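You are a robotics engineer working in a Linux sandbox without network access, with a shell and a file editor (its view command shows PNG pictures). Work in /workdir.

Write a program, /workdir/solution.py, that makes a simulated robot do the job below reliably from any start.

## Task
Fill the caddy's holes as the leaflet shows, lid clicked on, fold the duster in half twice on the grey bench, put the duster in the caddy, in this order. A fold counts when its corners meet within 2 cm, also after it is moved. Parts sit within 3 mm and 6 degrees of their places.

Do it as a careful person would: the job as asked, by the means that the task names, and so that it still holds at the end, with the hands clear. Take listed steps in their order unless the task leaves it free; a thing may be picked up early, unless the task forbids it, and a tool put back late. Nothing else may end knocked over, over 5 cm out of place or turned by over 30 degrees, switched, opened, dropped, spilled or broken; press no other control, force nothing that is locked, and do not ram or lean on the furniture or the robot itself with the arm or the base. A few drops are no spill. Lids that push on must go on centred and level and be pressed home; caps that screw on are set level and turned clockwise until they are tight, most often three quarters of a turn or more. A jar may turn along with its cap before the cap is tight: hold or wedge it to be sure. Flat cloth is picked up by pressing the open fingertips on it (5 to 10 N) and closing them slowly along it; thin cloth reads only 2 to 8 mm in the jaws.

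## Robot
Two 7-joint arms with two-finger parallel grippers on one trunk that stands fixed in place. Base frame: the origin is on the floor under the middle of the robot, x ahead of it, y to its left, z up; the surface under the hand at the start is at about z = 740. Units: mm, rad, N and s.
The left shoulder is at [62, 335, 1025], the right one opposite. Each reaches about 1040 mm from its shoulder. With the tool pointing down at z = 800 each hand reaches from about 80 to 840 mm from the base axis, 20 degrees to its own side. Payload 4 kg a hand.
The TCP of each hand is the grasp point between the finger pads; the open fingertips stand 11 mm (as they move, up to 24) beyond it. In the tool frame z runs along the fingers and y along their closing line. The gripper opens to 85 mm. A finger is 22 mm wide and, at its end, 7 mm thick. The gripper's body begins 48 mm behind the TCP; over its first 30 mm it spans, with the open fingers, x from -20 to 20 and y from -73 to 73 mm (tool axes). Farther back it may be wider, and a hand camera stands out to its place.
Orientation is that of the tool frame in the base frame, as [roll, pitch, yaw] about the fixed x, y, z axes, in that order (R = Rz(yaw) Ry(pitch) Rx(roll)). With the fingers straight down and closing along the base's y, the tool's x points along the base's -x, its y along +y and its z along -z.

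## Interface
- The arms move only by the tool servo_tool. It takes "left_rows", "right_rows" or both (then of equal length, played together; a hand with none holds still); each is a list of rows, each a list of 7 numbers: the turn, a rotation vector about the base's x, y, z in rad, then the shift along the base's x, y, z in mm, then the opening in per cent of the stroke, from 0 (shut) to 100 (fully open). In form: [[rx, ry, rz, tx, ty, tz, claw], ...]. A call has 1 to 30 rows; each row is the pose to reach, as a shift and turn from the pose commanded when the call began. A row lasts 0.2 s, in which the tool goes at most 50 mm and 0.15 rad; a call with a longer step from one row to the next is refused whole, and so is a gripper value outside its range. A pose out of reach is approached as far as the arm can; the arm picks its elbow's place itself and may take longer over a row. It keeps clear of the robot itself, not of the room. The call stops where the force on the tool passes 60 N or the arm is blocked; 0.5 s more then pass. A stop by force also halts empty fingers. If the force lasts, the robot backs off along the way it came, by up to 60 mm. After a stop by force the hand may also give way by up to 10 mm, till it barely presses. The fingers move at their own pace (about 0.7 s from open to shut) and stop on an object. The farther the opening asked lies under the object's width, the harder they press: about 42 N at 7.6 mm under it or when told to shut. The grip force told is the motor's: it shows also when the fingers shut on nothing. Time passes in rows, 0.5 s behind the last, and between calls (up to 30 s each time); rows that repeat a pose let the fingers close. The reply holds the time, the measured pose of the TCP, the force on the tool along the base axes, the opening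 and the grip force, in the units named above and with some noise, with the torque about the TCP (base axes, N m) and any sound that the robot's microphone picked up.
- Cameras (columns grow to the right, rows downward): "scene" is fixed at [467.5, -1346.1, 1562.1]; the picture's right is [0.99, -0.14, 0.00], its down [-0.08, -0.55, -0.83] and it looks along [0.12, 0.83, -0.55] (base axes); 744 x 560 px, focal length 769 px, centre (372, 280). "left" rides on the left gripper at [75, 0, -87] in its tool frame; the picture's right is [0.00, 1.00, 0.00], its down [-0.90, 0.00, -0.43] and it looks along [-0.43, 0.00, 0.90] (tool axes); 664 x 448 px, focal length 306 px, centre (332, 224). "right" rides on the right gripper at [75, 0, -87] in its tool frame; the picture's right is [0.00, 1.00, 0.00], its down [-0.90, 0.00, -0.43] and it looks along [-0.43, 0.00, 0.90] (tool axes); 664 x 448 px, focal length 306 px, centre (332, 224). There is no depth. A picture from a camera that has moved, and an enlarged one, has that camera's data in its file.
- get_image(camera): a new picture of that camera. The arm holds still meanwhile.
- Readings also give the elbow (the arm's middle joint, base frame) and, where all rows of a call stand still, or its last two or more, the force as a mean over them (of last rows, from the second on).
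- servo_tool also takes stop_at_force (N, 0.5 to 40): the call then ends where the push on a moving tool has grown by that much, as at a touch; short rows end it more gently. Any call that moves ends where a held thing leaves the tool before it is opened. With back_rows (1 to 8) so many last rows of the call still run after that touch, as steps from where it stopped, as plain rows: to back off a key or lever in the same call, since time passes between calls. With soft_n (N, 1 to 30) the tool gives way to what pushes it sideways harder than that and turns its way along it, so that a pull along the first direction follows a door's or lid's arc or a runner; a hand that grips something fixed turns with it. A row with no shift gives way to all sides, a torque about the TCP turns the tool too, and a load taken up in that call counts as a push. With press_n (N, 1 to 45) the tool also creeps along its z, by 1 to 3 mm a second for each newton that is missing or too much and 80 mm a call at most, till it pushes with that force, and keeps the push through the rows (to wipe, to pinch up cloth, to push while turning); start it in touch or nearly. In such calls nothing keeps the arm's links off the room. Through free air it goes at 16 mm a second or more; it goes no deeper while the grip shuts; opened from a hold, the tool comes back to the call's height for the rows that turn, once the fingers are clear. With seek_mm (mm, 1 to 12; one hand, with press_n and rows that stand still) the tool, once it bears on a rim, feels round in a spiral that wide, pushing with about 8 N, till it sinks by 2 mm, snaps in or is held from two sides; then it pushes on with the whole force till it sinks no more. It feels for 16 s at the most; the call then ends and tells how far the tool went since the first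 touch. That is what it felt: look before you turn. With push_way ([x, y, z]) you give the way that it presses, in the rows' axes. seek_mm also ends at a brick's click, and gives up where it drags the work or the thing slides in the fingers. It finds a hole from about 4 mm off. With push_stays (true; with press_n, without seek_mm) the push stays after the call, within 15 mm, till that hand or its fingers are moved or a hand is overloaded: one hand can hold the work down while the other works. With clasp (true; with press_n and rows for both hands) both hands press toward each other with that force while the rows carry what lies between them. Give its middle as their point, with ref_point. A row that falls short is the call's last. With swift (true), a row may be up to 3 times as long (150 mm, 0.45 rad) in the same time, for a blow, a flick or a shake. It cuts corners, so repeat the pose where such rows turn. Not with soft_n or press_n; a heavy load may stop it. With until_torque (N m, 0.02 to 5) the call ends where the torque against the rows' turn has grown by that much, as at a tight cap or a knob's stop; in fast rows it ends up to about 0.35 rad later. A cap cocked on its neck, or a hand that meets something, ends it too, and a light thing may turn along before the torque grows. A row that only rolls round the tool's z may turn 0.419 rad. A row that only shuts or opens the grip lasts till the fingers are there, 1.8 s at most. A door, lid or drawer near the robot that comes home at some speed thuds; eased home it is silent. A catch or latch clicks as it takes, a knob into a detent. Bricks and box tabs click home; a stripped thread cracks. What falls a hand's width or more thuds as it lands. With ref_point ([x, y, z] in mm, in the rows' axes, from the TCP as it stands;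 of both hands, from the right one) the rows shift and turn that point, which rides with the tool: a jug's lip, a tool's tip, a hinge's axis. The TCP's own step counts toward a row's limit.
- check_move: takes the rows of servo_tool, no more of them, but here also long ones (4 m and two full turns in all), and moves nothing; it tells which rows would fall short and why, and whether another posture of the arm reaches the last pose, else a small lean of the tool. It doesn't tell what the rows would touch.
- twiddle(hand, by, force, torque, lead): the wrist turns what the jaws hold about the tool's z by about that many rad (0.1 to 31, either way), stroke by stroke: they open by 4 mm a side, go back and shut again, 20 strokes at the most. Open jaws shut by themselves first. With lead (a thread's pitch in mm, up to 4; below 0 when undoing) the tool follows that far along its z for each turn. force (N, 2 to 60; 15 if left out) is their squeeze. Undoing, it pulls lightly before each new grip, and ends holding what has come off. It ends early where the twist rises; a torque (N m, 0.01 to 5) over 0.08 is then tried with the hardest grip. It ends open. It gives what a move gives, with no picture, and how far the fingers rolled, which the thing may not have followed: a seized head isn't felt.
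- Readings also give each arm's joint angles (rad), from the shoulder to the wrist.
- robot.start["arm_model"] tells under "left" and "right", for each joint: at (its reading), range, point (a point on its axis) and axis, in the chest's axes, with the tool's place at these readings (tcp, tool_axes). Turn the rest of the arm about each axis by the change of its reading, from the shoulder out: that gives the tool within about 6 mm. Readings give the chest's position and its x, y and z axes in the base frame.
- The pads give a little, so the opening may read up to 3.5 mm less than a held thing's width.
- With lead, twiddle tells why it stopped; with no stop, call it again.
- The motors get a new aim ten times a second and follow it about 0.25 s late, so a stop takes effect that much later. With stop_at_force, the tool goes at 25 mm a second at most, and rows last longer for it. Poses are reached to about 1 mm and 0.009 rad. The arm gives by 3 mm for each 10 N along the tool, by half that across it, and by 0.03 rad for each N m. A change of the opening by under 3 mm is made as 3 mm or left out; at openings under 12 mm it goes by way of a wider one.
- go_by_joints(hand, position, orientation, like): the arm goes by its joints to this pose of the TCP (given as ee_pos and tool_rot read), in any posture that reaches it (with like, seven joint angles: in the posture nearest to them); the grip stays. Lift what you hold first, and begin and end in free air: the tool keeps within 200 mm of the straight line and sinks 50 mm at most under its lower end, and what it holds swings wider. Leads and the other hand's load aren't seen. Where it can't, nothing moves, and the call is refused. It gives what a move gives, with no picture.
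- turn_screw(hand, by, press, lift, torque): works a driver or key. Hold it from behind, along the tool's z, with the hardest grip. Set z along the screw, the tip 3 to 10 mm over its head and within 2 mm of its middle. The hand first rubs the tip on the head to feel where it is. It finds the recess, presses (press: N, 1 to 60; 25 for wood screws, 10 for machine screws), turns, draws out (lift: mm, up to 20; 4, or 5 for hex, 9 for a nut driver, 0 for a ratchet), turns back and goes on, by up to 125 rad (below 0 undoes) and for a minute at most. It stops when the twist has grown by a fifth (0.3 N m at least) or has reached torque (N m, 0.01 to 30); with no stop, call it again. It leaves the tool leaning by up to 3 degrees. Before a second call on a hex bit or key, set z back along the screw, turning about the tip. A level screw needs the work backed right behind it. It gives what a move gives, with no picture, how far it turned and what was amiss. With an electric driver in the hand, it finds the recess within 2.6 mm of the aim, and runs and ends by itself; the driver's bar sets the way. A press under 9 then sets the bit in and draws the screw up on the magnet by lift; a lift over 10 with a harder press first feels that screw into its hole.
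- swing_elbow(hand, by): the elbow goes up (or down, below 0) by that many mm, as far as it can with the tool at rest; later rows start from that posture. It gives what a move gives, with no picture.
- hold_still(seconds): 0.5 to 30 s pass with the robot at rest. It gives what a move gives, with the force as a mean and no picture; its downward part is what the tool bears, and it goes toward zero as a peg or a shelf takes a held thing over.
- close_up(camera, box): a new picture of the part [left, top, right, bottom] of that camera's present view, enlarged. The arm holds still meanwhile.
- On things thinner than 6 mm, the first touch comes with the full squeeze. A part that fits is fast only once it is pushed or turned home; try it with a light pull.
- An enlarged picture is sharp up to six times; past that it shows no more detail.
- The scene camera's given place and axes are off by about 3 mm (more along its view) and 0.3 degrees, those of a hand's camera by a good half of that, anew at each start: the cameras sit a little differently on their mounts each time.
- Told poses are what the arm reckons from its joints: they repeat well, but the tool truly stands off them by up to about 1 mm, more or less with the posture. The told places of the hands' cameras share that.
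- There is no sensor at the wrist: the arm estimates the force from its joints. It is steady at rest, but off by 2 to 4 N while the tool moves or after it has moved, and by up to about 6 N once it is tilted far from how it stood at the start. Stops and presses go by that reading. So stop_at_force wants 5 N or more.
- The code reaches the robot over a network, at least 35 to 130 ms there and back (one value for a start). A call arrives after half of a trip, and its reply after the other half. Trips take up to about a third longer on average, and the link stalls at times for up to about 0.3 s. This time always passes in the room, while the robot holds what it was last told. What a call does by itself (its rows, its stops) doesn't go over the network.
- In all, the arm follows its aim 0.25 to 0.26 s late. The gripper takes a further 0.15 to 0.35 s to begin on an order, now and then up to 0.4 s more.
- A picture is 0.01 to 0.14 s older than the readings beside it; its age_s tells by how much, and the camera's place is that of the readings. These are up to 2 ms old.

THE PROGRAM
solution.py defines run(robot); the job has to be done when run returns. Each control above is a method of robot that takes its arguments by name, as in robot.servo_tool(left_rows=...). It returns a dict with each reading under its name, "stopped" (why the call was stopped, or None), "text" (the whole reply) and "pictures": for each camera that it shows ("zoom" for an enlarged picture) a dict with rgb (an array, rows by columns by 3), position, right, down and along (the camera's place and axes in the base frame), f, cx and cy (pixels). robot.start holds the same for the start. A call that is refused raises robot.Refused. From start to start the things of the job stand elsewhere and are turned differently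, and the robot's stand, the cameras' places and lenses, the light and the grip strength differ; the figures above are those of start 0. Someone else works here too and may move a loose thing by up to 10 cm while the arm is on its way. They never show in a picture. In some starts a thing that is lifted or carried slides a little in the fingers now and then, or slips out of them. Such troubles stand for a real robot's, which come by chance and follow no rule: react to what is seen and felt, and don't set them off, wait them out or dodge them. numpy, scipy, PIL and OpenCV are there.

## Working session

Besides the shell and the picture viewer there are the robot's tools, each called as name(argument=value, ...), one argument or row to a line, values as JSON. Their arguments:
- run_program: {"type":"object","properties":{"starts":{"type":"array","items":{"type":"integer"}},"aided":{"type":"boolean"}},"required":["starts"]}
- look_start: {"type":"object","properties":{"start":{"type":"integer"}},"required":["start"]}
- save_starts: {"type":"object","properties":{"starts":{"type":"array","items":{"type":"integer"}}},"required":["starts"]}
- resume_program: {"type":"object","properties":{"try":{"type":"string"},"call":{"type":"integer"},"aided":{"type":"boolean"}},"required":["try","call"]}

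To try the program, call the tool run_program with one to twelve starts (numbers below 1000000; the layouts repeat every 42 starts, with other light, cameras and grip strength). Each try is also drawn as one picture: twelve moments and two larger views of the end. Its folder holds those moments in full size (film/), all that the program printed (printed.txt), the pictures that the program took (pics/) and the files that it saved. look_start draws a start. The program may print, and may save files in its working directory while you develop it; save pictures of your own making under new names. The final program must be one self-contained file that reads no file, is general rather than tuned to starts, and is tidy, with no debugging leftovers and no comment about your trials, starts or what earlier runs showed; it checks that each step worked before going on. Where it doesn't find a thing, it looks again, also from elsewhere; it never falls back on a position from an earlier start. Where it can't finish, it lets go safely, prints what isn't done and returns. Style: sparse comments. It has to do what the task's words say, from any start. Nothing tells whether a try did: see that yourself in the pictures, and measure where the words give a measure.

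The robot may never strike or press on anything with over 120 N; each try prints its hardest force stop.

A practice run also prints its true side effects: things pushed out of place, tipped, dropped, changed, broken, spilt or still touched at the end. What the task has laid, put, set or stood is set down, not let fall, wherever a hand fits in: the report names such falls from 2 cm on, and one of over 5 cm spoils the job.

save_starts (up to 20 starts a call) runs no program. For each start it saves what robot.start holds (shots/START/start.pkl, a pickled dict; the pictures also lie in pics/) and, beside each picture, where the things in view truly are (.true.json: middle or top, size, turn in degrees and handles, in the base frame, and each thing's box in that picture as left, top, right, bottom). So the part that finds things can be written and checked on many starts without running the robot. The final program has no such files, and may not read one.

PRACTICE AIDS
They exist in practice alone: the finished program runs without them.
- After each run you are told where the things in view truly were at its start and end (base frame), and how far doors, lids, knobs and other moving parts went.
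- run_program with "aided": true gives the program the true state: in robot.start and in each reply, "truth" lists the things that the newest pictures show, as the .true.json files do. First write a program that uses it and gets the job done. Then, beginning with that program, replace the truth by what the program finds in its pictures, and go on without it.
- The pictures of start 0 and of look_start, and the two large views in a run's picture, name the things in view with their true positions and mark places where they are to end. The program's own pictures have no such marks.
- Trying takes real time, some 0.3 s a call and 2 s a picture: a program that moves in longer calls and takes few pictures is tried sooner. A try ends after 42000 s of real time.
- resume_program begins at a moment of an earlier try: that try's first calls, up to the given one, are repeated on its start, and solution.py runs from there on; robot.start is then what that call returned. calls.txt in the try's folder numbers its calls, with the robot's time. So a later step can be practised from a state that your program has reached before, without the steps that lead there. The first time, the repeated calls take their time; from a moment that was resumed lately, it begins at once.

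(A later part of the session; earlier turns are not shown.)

```bash
cd /workdir && sed -n 60,377p src/c_world.py
```

```text
        balls = [(0, 0, z, radius) for z in np.linspace(radius, height - radius, 4)]
    return placed(np.array(balls, float), origin, axes)


def is_lying(axes):
    return abs(axes[2, 2]) < 0.5


def resting(name, ground, lying):
    """Makes rows of x, y and yaw into poses of a part that stands, or lies with its top towards yaw."""
    width, height, _ = GRIPS[name]
    if lying:
        return standing(lambda rows: ground(rows) + width / 2, turn([0, math.pi / 2, 0]), height * UP)
    return standing(ground)


def pose_of(poses, row):
    origins, axes = poses(np.array([row], float))
    return origins[0], axes[0]


def row_of(name, origin, axes):
    return at(origin + GRIPS[name][1] * axes[:, 2], bearing(axes[:, 2 if is_lying(axes) else 0]))


class Workplace:
    """What stands where, and how the hands get about among it."""

    def __init__(self, rig):
        self.rig = rig
        self.bench = self.caddy = self.leaflet = None
        self.parts = {}
        self.heap = np.zeros((0, 2))

    def bench_margin(self, points):
        u, v = into(self.bench, points)
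        return np.minimum(BENCH_HALF[0] - np.abs(u), BENCH_HALF[1] - np.abs(v))

    def ground(self, points):
        """The height that a thing at these places rests on."""
        u, v = into(self.caddy, points)
        return np.where((np.abs(u) < 113) & (np.abs(v) < 155), np.where(v < -71, BLOCK_TOP, CADDY_FLOOR), BENCH_Z)

    def caddy_distance(self, points):
        u, v = into(self.caddy, points)
        tray = np.maximum(np.abs(u), np.abs(v - TRAY_MIDDLE[1]))
        return np.minimum(box_distance(np.abs(u) - 113, np.abs(v + 113) - 42, points[..., 2] - BLOCK_TOP),
                          box_distance(np.abs(tray - 109) - 4, points[..., 2] - TRAY_TOP))

    def leaflet_distance(self, points):
        u, v = into(self.leaflet, points)
        height = points[..., 2] - BENCH_Z
        return box_distance(np.abs(u) - 214, np.max([0.5 * height - 0.866 * (v + 104), height - 270, v - 100], 0))

    def room_on_bench(self, points):
        """How far these places on the bench are from its edges, the caddy and the leaflet."""
        u, v = into(self.caddy, points)
        p, q = into(self.leaflet, points)
        return np.min([self.bench_margin(points), box_distance(np.abs(u) - 113, np.abs(v) - 155),
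                       box_distance(np.abs(p) - 214, np.maximum(-104 - q, q - 400))], 0)

    def arm_balls(self, hand):
        rig = self.rig
        return np.r_[placed(hand_balls(rig.width(hand)), rig.pos(hand), rig.axes(hand)), forearm_balls(hand, rig.joints(hand))]

    def clearance(self, balls, skip=(), others=None):
        """The least distance from these balls to anything but the bench, the duster and the skipped things."""
        points, radii = balls[:, :3], balls[:, 3]
        u, v = into(self.bench, points)
        distances = [self.leaflet_distance(points), BENCH_HALF[0] + 50 - u, BENCH_HALF[1] + 180 - v]
        if "caddy" not in skip and self.caddy is not None:
            distances.append(self.caddy_distance(points))
        for name, (origin, axes) in self.parts.items():
            if name not in skip:
                radius, height = SIZES[name]
                x, y, z = ((points - origin) @ axes).T
                distances.append(box_distance(np.hypot(x, y) - radius, np.abs(z - height / 2) - height / 2))
        if others is not None:
            distances.append((np.linalg.norm(points[:, None] - others[:, :3], axis=2) - others[:, 3]).min(1) - 25)
        return float((np.min(distances, 0) - radii).min())

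    def heap_distance(self, balls):
        if not len(self.heap):
            return 999.0
        level = np.linalg.norm(balls[:, None, :2] - self.heap, axis=2).min(1)
        return float((box_distance(level - 4, balls[:, 2] - BENCH_Z - 60) - balls[:, 3]).min())

    def route(self, hand, pos, axes, balls, loaded):
        """The fault and the waypoints of the best way to a pose; a load stays low, over the bench and beside the duster."""
        rig = self.rig
        start, others = rig.pos(hand), self.arm_balls(OTHER[hand])

        def room(pose):
            now = placed(balls, *pose)
            return min(self.clearance(now, others=others), self.heap_distance(now) + 10)

        def ease(joints):
            return min(self.clearance(forearm_balls(hand, joints), others=others) - 10, 60 * (1.25 - joint_strain(joints)))

        def footing(pose):
            below = at(pose[0] + 20 * pose[1][:, 2], BENCH_Z)
            return min(self.bench_margin(below), self.heap_distance(np.array([[*below, 0]])))

        ends = (start, rig.axes(hand)), (pos, axes)
        wanted = min(12.0 if loaded else 18.0, min(map(room, ends)) - 1)
        sure, easy = min(40.0, min(map(footing, ends)) - 1), min(0.0, ease(rig.joints(hand)) - 3)
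        halfway, half_turned = next(rig.legs(hand, [(pos, axes)]))[0](0.5)
        outward = unit((halfway - SHOULDER[hand])[:2])
        upright = tool_axes(split_axes(half_turned)[0])
        best = math.inf, None
        for height, (radius, turned) in itertools.product(
                (0, 860, 915, 970, 1050), ((0, None), (520, half_turned), (400, half_turned), (630, half_turned), (520, upright))):
            goals = [(at(start, height), None)] * bool(height > start[2] + 5)
            if radius:
                goals.append((at(SHOULDER[hand][:2] + radius * outward, max(height, halfway[2])), turned))
            goals += [(at(pos, height), axes)] * bool(height > pos[2] + 5) + [(pos, axes)]
            poses = rig.poses_along(hand, goals)
            fault = max(0, wanted - min(map(room, poses)))
            if loaded:
                fault += max(0, sure - min(map(footing, poses))) / 20
            if fault < best[0] - 0.1:
                fault += max(0, easy - min(map(ease, rehearse(hand, rig.joints(hand), poses))))
            if fault < best[0] - 0.1:
                best = fault, goals
            if fault < 0.1:
                break
        return best

    def travel(self, hand, pos, axes, claw=None, load=None):
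        """Brings a hand through free air to a pose; load is balls in its tool frame."""
        rig = self.rig
        loaded = load is not None
        balls = np.concatenate([hand_balls(max(rig.width(hand), claw or 0))] + [load] * loaded)
        if rig.is_at(hand, pos, axes, 1.0) and claw in (None, rig.claw[hand]):
            return
        for attempt in range(3):
            if attempt == 2 and not loaded:
                self.unwind(hand)
            self.straighten(hand, 40 if attempt == 0 else 2)
            fault, goals = self.route(hand, pos, axes, balls, loaded)
            if fault > 4:
                note("ROUTE fault", hand, attempt, float(fault), pos, rig.joints(hand))
            if fault > (4, 8, 16)[attempt]:
                continue
            held = rig.width(hand)
            rig.follow({hand: goals}, {hand: claw}, 140 if loaded else 185)
            if loaded and rig.width(hand) < (held - 2.5 if held > 10 else 0.5):
                raise Failed("the load left the fingers")
            if rig.is_at(hand, pos, axes):
                return
        raise Failed(f"the {hand} hand did not reach its place")

    def straighten(self, hand, sag):
        """Brings an arm's elbow back up if it has sunk by more than sag."""
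        rig = self.rig
        top = chain(hand, plain_posture(hand, rig.pos(hand), rig.axes(hand)))[0][3, 2]
        sunk = top - chain(hand, rig.joints(hand))[0][3, 2]
        if sunk > sag:
            with contextlib.suppress(Failed):
                rig.call("swing_elbow", hand=hand, by=float(sunk))

    def unwind(self, hand):
        """Lifts an empty hand well clear and brings its arm back into the plain posture."""
        rig, pos, home = self.rig, self.rig.pos(hand), np.array([460.0, 310.0 * SIDE[hand], 1060.0])
        rig.follow({hand: [(at(pos, max(pos[2], 890)), None), (at((2 * pos + home) / 3, 1020), None)]})
        with contextlib.suppress(Failed):
            rig.unwind(hand, home, tool_axes(0.0))

    def park(self, hand):
        if norm(self.rig.pos(hand) - PARK[hand][0]) > 10:
            self.travel(hand, *PARK[hand], claw=STROKE)

    def viewpoint(self, hand, point, height, unlike, slant):
        """A pose from which a hand's camera looks down on a point at a slant, away from the given camera places."""
        outward = bearing(point - SHOULDER[hand])
        now = split_axes(self.rig.axes(hand))[0]
        others, balls = self.arm_balls(OTHER[hand]), hand_balls(STROKE)
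        best = None
        for swing, pitch, scale in itertools.product(np.arange(-2.4, 2.5, 0.4), (-0.25, 0, 0.2, 0.45, 0.7), (1, 0.75)):
            axes = tool_axes(outward + swing, pitch)
            sight = axes @ CAMERA_AXES @ [0, -0.27, 1]
            camera = point + sight * scale * height / sight[2]
            pos = camera - axes @ CAMERA_AT
            effort = strain(hand, pos, axes)
            cost = effort + 20 * max(effort - 0.9, 0) + (4 + 20 * norm(slant)) * norm(sight[:2] - slant) ** 2 + 3 * (1 - scale)
            cost += 0.2 * abs(wrap(outward + swing - now)) + sum(max(0, 3 - norm(camera - u) / 50) for u in unlike)
            if best is None or cost < best[0]:
                cost += max(0, 25 - self.clearance(placed(balls, pos, axes), others=others))
            if best is None or cost < best[0]:
                best = cost, pos, axes
        return best[1:]

    def overlook(self, point, height=420.0, unlike=(), slant=(0, 0)):
        point = at(point, BENCH_Z)
        hand = nearer_hand(point)
        if abs(self.rig.pos(OTHER[hand])[1] - point[1]) < 330:
            self.park(OTHER[hand])
        self.travel(hand, *self.viewpoint(hand, point, height, unlike, slant), claw=STROKE)
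        return self.picture(hand)

    def picture(self, camera):
        view = self.rig.look(camera)
        view.balance(self.rig.cast.get(camera), self.bench_box())
        corners = lattice(*[(-0.9, 0.9)] * 3)
        balls = np.concatenate([self.arm_balls(hand) for hand in HANDS if hand != camera])
        return view.without([ball[:3] + ball[3] * corners for ball in balls])

    def bench_box(self):
        return self.bench[:2] - BENCH_HALF, self.bench[:2] + [60, BENCH_HALF[1]]

    def survey(self):
        """Finds the bench, the leaflet and the caddy, and returns views of the bench."""
        rig = self.rig
        first = [rig.view_of(camera, rig.robot.start["pictures"][camera]) for camera in HANDS]
        views = []
        for x, y in ((530, 330), (560, 170), (500, 450)):
            rig.follow({hand: [(at((x, y * SIDE[hand]), 1075), tool_axes(0.0, 0.15))] for hand in HANDS})
            views += [rig.look(hand) for hand in HANDS]
            wide = first + views + [rig.look("scene")]
            if self.find_furniture(wide[:-1], wide[-1]):
                break
        else:
            raise Failed("the bench and the leaflet were not found")
        for view in wide:
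            view.balance(None, self.bench_box())
        for hand, view in zip(HANDS, views[-2:]):
            rig.cast[hand] = view.cast
            rig.mount[hand] = mount_offset([view, rig.peer(hand, rig.pos(hand), 45)], rig.width(hand))
        rig.cast["scene"] = wide[-1].cast
        views += [self.overlook(self.bench[:2] + [-170, y]) for y in (380, -40)]
        if not self.find_caddy(wide + views[-2:]):
            self.seek_caddy()
        self.find_heap(views)
        return views

    def find_furniture(self, hand_views, scene_view):
        views = hand_views + [scene_view]
        rows = lattice(np.arange(450, 1000, 7), np.arange(-550, 550, 7), [0])
        x = search(bench_shape(), views, standing(), rows, (1, 1, 0), 5, 2)[0][0]
        rows = lattice([x], np.arange(-550, 550, 1.5), [0])
        ends = np.prod([bench_end_shape(side).score(hand_views, *standing()(rows), 2.5) for side in (1, -1)], 0) ** 0.5
        self.bench, bench_score = refine(bench_shape(), views, standing(), rows[ends.argmax()], (1, 1, 0.001), 3, 2)
        rows = lattice(np.arange(0, 320, 20), np.arange(-440, 440, 20), np.arange(-2.17, -0.9, 0.12)) + self.bench
        self.leaflet, leaflet_score = search(leaflet_shape(), views, standing(), rows, (1, 1, 0.005), 10, 2)
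        note("furniture", self.bench, bench_score, ends.max(), self.leaflet, leaflet_score)
        return min(bench_score, ends.max()) > 0.25 and leaflet_score > 0.28

    def find_caddy(self, views):
        rows = lattice(np.arange(-270, 220, 16), np.arange(-540, 540, 16), np.arange(0, 6.28, 0.175)) + self.bench
        found, score = search(caddy_shape(), views, standing(), rows, (1, 1, 0.008), 8, 1.5)
        note("caddy", found, score)
        if score > 0.35:
            self.set_caddy(found)
        return score > 0.35

    def seek_caddy(self):
        places = [self.bench[:2] + [-120, y] for y in (-330, -100, 150, 400)]
        for place in places if self.caddy is None else [self.caddy[:2]] + places:
            if self.find_caddy([self.overlook(place)]):
                return
        raise Failed("the caddy was not found")

    def set_caddy(self, frame):
        """Takes the caddy's new place, with the parts that are in it."""
        for name, (origin, axes) in self.parts.items():
            u, v = into(self.caddy, origin)
            if abs(u) < 113 and abs(v) < 155:
                self.parts[name] = out_of(frame, [u, v, origin[2]]), turn((frame[2] - self.caddy[2]) * UP) @ axes
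        self.caddy = np.array(frame[:3])

    def find_heap(self, views):
        places = out_of(self.bench, lattice(np.arange(-380, 300, 6), np.arange(-640, 640, 6), [BENCH_Z + 14]))
        seen = sum(view.shows(places).astype(int) for view in views)
        yellow = sum(sample(view.yellow() * view.open, view.project(places)) for view in views)
        self.heap = places[(yellow > 0.6 * seen) & (seen > 0), :2]

    def hulls(self, but=None):
        """Points round the leaflet and round each known part."""
        board = [leaflet_point(x, rise) for x in (-218, 218) for rise in (-0.03, 1.02)] + [(218, 104, 0), (-218, 104, 0)]
        parts = [part_hull(name, *pose) for name, pose in self.parts.items() if name != but]
        return [out_of(self.leaflet, np.add(board, BENCH_Z * UP))] + parts

    def spot_part(self, name, views, places, lying=False):
        """The score and the pose of the best match of a part at or between these places."""
        yaws = np.arange(0, 6.28, 0.314) if lying else (0, 0.52, 1.05) if name == "bar" else (0,)
        rows = np.concatenate([np.c_[places[:, :2], np.full(len(places), yaw)] for yaw in yaws])
        poses, spin = resting(name, self.ground, lying), 0.04 if lying else 0.07 * (name == "bar")
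        row, score = search(SHAPES[name], [view.without(self.hulls(name), self.heap) for view in views], poses, rows, (1, 1, spin), 3, 1.2)
        note("spot", name, lying, row, score)
        return score, pose_of(poses, row)

    def find_parts(self, views):
        places = out_of(self.bench, lattice(np.arange(-345, 260, 4), np.arange(-605, 605, 4)))
        places = places[self.room_on_bench(places) > 5]
        views = [view.without([out_of(self.caddy, lattice((-115, 115), (-157, 157), (BENCH_Z, TRAY_TOP)))]) for view in views]
        for name in ("bar", "can", "stick", "lid", "brush"):
            score, pose = self.spot_part(name, views, places)
            if score > 0.33:
                self.parts[name] = pose

    def seek_part(self, name, near, empty):
        """Looks for a part, standing or lying, first near a place and then all over, but not at the empty spots."""
        middles = [self.bench[:2] + [x, y] for x in (-200, 20) for y in (0, 380, -380)]
        for middle in middles if near is None else [near[:2]] + middles:
            with contextlib.suppress(Failed):
                views = [self.overlook(middle, 360)]
                views.append(self.overlook(middle, 360, [views[0].origin]))
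                places = at(middle, BENCH_Z + 15) + lattice(np.arange(-220, 221, 4), np.arange(-240, 241, 4), [0])
                pixels = np.array([view.project(places) for view in views])
                inside = np.all((pixels > 35) & (pixels < views[0].size - 35), 2).any(0) & (self.bench_margin(places) > 8)
                for spot in empty:
                    inside &= np.linalg.norm(places[:, :2] - spot, axis=1) > 14
                rests = (False,) if name == "lid" else (False, True)
                score, pose = max((self.spot_part(name, views, places[inside], lying) for lying in rests), key=lambda match: match[0])
                if score > 0.33 and all(norm(row_of(name, *pose)[:2] - spot) > 8 for spot in empty):
                    self.parts[name] = pose
                    return
        raise Failed(f"the {name} was not found")
```

```bash
cd /workdir && sed -n 1,30p src/a_motion.py; sed -n '/^class Rig/,$p' src/a_motion.py
```

```text
import collections
import contextlib
import copy
import itertools
import math

import cv2
import numpy as np
from scipy import ndimage, optimize
from scipy.spatial.transform import Rotation

HANDS = ("left", "right")
OTHER = {"left": "right", "right": "left"}
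SIDE = {"left": 1.0, "right": -1.0}
SHOULDER = {"left": np.array([60.0, 330.0, 1025.0]), "right": np.array([60.0, -330.0, 1025.0])}
UPPER_ARM, FOREARM, WRIST_TO_TCP = 421.0, 314.5, 309.5
WRIST_REACH = 712.0
MAST_ROOM = 95.0
STROKE = 85.0
CAMERA_AT = np.array([75.0, 0.0, -87.3])
CAMERA_AXES = np.array([[0.0, 1.0, 0.0], [-0.9022, 0.0, -0.4313], [-0.4313, 0.0, 0.9022]]).T
BENCH_Z = 740.0
UP = np.array([0.0, 0.0, 1.0])


class Failed(Exception):
    """A step that did not work."""


def unit(v):
class Rig:
    """The robot's arms and cameras, in absolute poses and millimetres of opening."""

    def __init__(self, robot):
        self.robot = robot
        self.state = dict(robot.start)
        self.claw = {hand: STROKE for hand in HANDS}
        self.mount = {hand: np.zeros(3) for hand in HANDS}
        self.cast = {}
        self.lens = {}
        self.sounds = ""

    def call(self, name, **arguments):
        try:
            reply = getattr(self.robot, name)(**arguments)
        except self.robot.Refused as refusal:
            raise Failed(f"the robot refused {name}") from refusal
        self.state.update(reply)
        self.sounds += str(reply.get("heard", ""))
        return reply

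    def pos(self, hand):
        return np.array(self.state[hand + "_ee_pos"], float)

    def axes(self, hand):
        return Rotation.from_euler("xyz", self.state[hand + "_tool_rot"]).as_matrix()

    def width(self, hand):
        return self.state[hand + "_width"]

    def force(self, hand):
        return np.array(self.state[hand + "_ft_force"], float)

    def joints(self, hand):
        return np.array(self.state[hand + "_joint angles"], float)

    def roll(self, hand):
        return wrist_roll(hand, self.pos(hand), self.axes(hand), self.joints(hand))

    def play(self, tracks, **options):
        """Runs lists of (position, axes, opening), one for each hand, at five a second."""
        count = len(next(iter(tracks.values())))
        origin = {hand: (self.pos(hand), self.axes(hand)) for hand in tracks}
        for first in range(0, count, 30):
            rows = {}
            for hand, track in tracks.items():
                pos, axes = origin[hand]
                part = track[first:first + 30]
                rows[hand + "_rows"] = [
                    [*map(float, Rotation.from_matrix(r @ axes.T).as_rotvec()), *map(float, p - pos),
                     float(np.clip(100 * w / STROKE, 0, 100))] for p, r, w in part]
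                origin[hand] = part[-1][:2]
                self.claw[hand] = part[-1][2]
            reply = self.call("servo_tool", **rows, **options)
            if reply["stopped"]:
                break
        return reply

    def leg(self, hand, start, goal, roll):
        """The straight way between two poses that keeps the wrist in range, and its length in rows."""
        heading, lean = split_axes(start[1])
        goal_heading, goal_lean = split_axes(goal[1])
        swing = wrap(bearing(wrist_of(hand, *goal)) - bearing(wrist_of(hand, *start)))
        rough = wrist_roll(hand, *goal) - roll + swing
        spin = wrap(goal_heading - heading)
        if abs(spin) > 0.15 and self.joints(hand)[5] > -0.3:
            spin = rough + wrap(spin - rough)

        def pose(t):
            return start[0] + t * (goal[0] - start[0]), leaning(heading + t * spin, lean + t * (goal_lean - lean))
        return pose, norm(goal[0] - start[0]), abs(spin) + norm(goal_lean - lean)

    def legs(self, hand, goals):
        start, roll = (self.pos(hand), self.axes(hand)), self.roll(hand)
        for pos, axes in goals:
            goal = start[0] if pos is None else np.asarray(pos, float), start[1] if axes is None else axes
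            yield self.leg(hand, start, goal, roll)
            start, roll = goal, wrist_roll(hand, *goal) if axes is not None else roll

    def poses_along(self, hand, goals):
        return [pose(t) for pose, length, angle in self.legs(hand, goals)
                for t in np.linspace(0, 1, 2 + int(length / 20 + angle / 0.2))]

    def follow(self, routes, claws=None, speed=185.0, **options):
        """Takes the hands together through their lists of (position, axes); None keeps what a hand has."""
        tracks = {hand: [] for hand in routes}
        claws = {**self.claw, **{hand: w for hand, w in (claws or {}).items() if w is not None}}
        for legs in zip(*(self.legs(hand, goals) for hand, goals in routes.items())):
            count = max(math.ceil(max(length / (0.2 * speed), angle / 0.112, 1)) for _, length, angle in legs)
            for hand, (pose, _, _) in zip(routes, legs):
                tracks[hand] += [(*pose(t), claws[hand]) for t in eased(count)]
        return self.play(tracks, **options)

    def reach(self, routes, claws=None, speed=185.0):
        """Like follow, where the hands have to arrive."""
        self.follow(routes, claws, speed)
        if not all(self.is_at(hand, *poses[-1], 12) for hand, poses in routes.items()):
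            raise Failed("the hands did not reach their places")

    def move(self, hand, pos=None, axes=None, claw=None, **options):
        return self.follow({hand: [(pos, axes)]}, {hand: claw}, **options)

    def shift(self, hand, by, **options):
        return self.move(hand, self.pos(hand) + by, **options)

    def jaws(self, openings, rows=1, **options):
        """Takes the jaws of each hand to an opening, evenly over so many rows."""
        tracks = {hand: [(self.pos(hand), self.axes(hand), w)
                         for w in np.linspace(self.claw[hand], goal, rows + 1)[1:]]
                  for hand, goal in openings.items()}
        return self.play({hand: track + track[-1:] * 2 for hand, track in tracks.items()}, **options)

    def look(self, camera, box=None):
        if box is None:
            picture = self.call("get_image", camera=camera)["pictures"][camera]
        else:
            picture = self.call("close_up", camera=camera, box=[int(b) for b in box])["pictures"]["zoom"]
        return self.view_of(camera, picture)

    def peer(self, hand, point, radius):
        """An enlarged picture from a hand of what lies round a point."""
        local = CAMERA_AXES.T @ (self.axes(hand).T @ (point - self.pos(hand)) - CAMERA_AT)
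        lens = self.lens[hand]
        half = np.minimum(lens.size / lens.size[1] * max(radius * lens.f / local[2], 40), lens.size / 2)
        middle = np.clip(lens.f * local[:2] / local[2] + lens.centre, half, lens.size - half)
        return self.look(hand, [*(middle - half), *(middle + half)])

    def unwind(self, hand, pos, axes, posture=None):
        """Goes to a pose by the joints, into a posture or else with the elbow up."""
        posture = plain_posture(hand, pos, axes) if posture is None else posture
        self.call("go_by_joints", hand=hand, position=[float(p) for p in pos], like=posture.tolist(),
                  orientation=[float(a) for a in Rotation.from_matrix(axes).as_euler("xyz")])

    def is_at(self, hand, pos, axes, within=6.0):
        return norm(self.pos(hand) - pos) < within and Rotation.from_matrix(self.axes(hand) @ axes.T).magnitude() < 0.05

    def view_of(self, camera, picture):
        view = View(picture, self.cast.get(camera))
        if camera in HANDS:
            view.ride(self.pos(camera), self.axes(camera), self.width(camera), self.mount[camera])
            self.lens.setdefault(camera, view)
        return view
```

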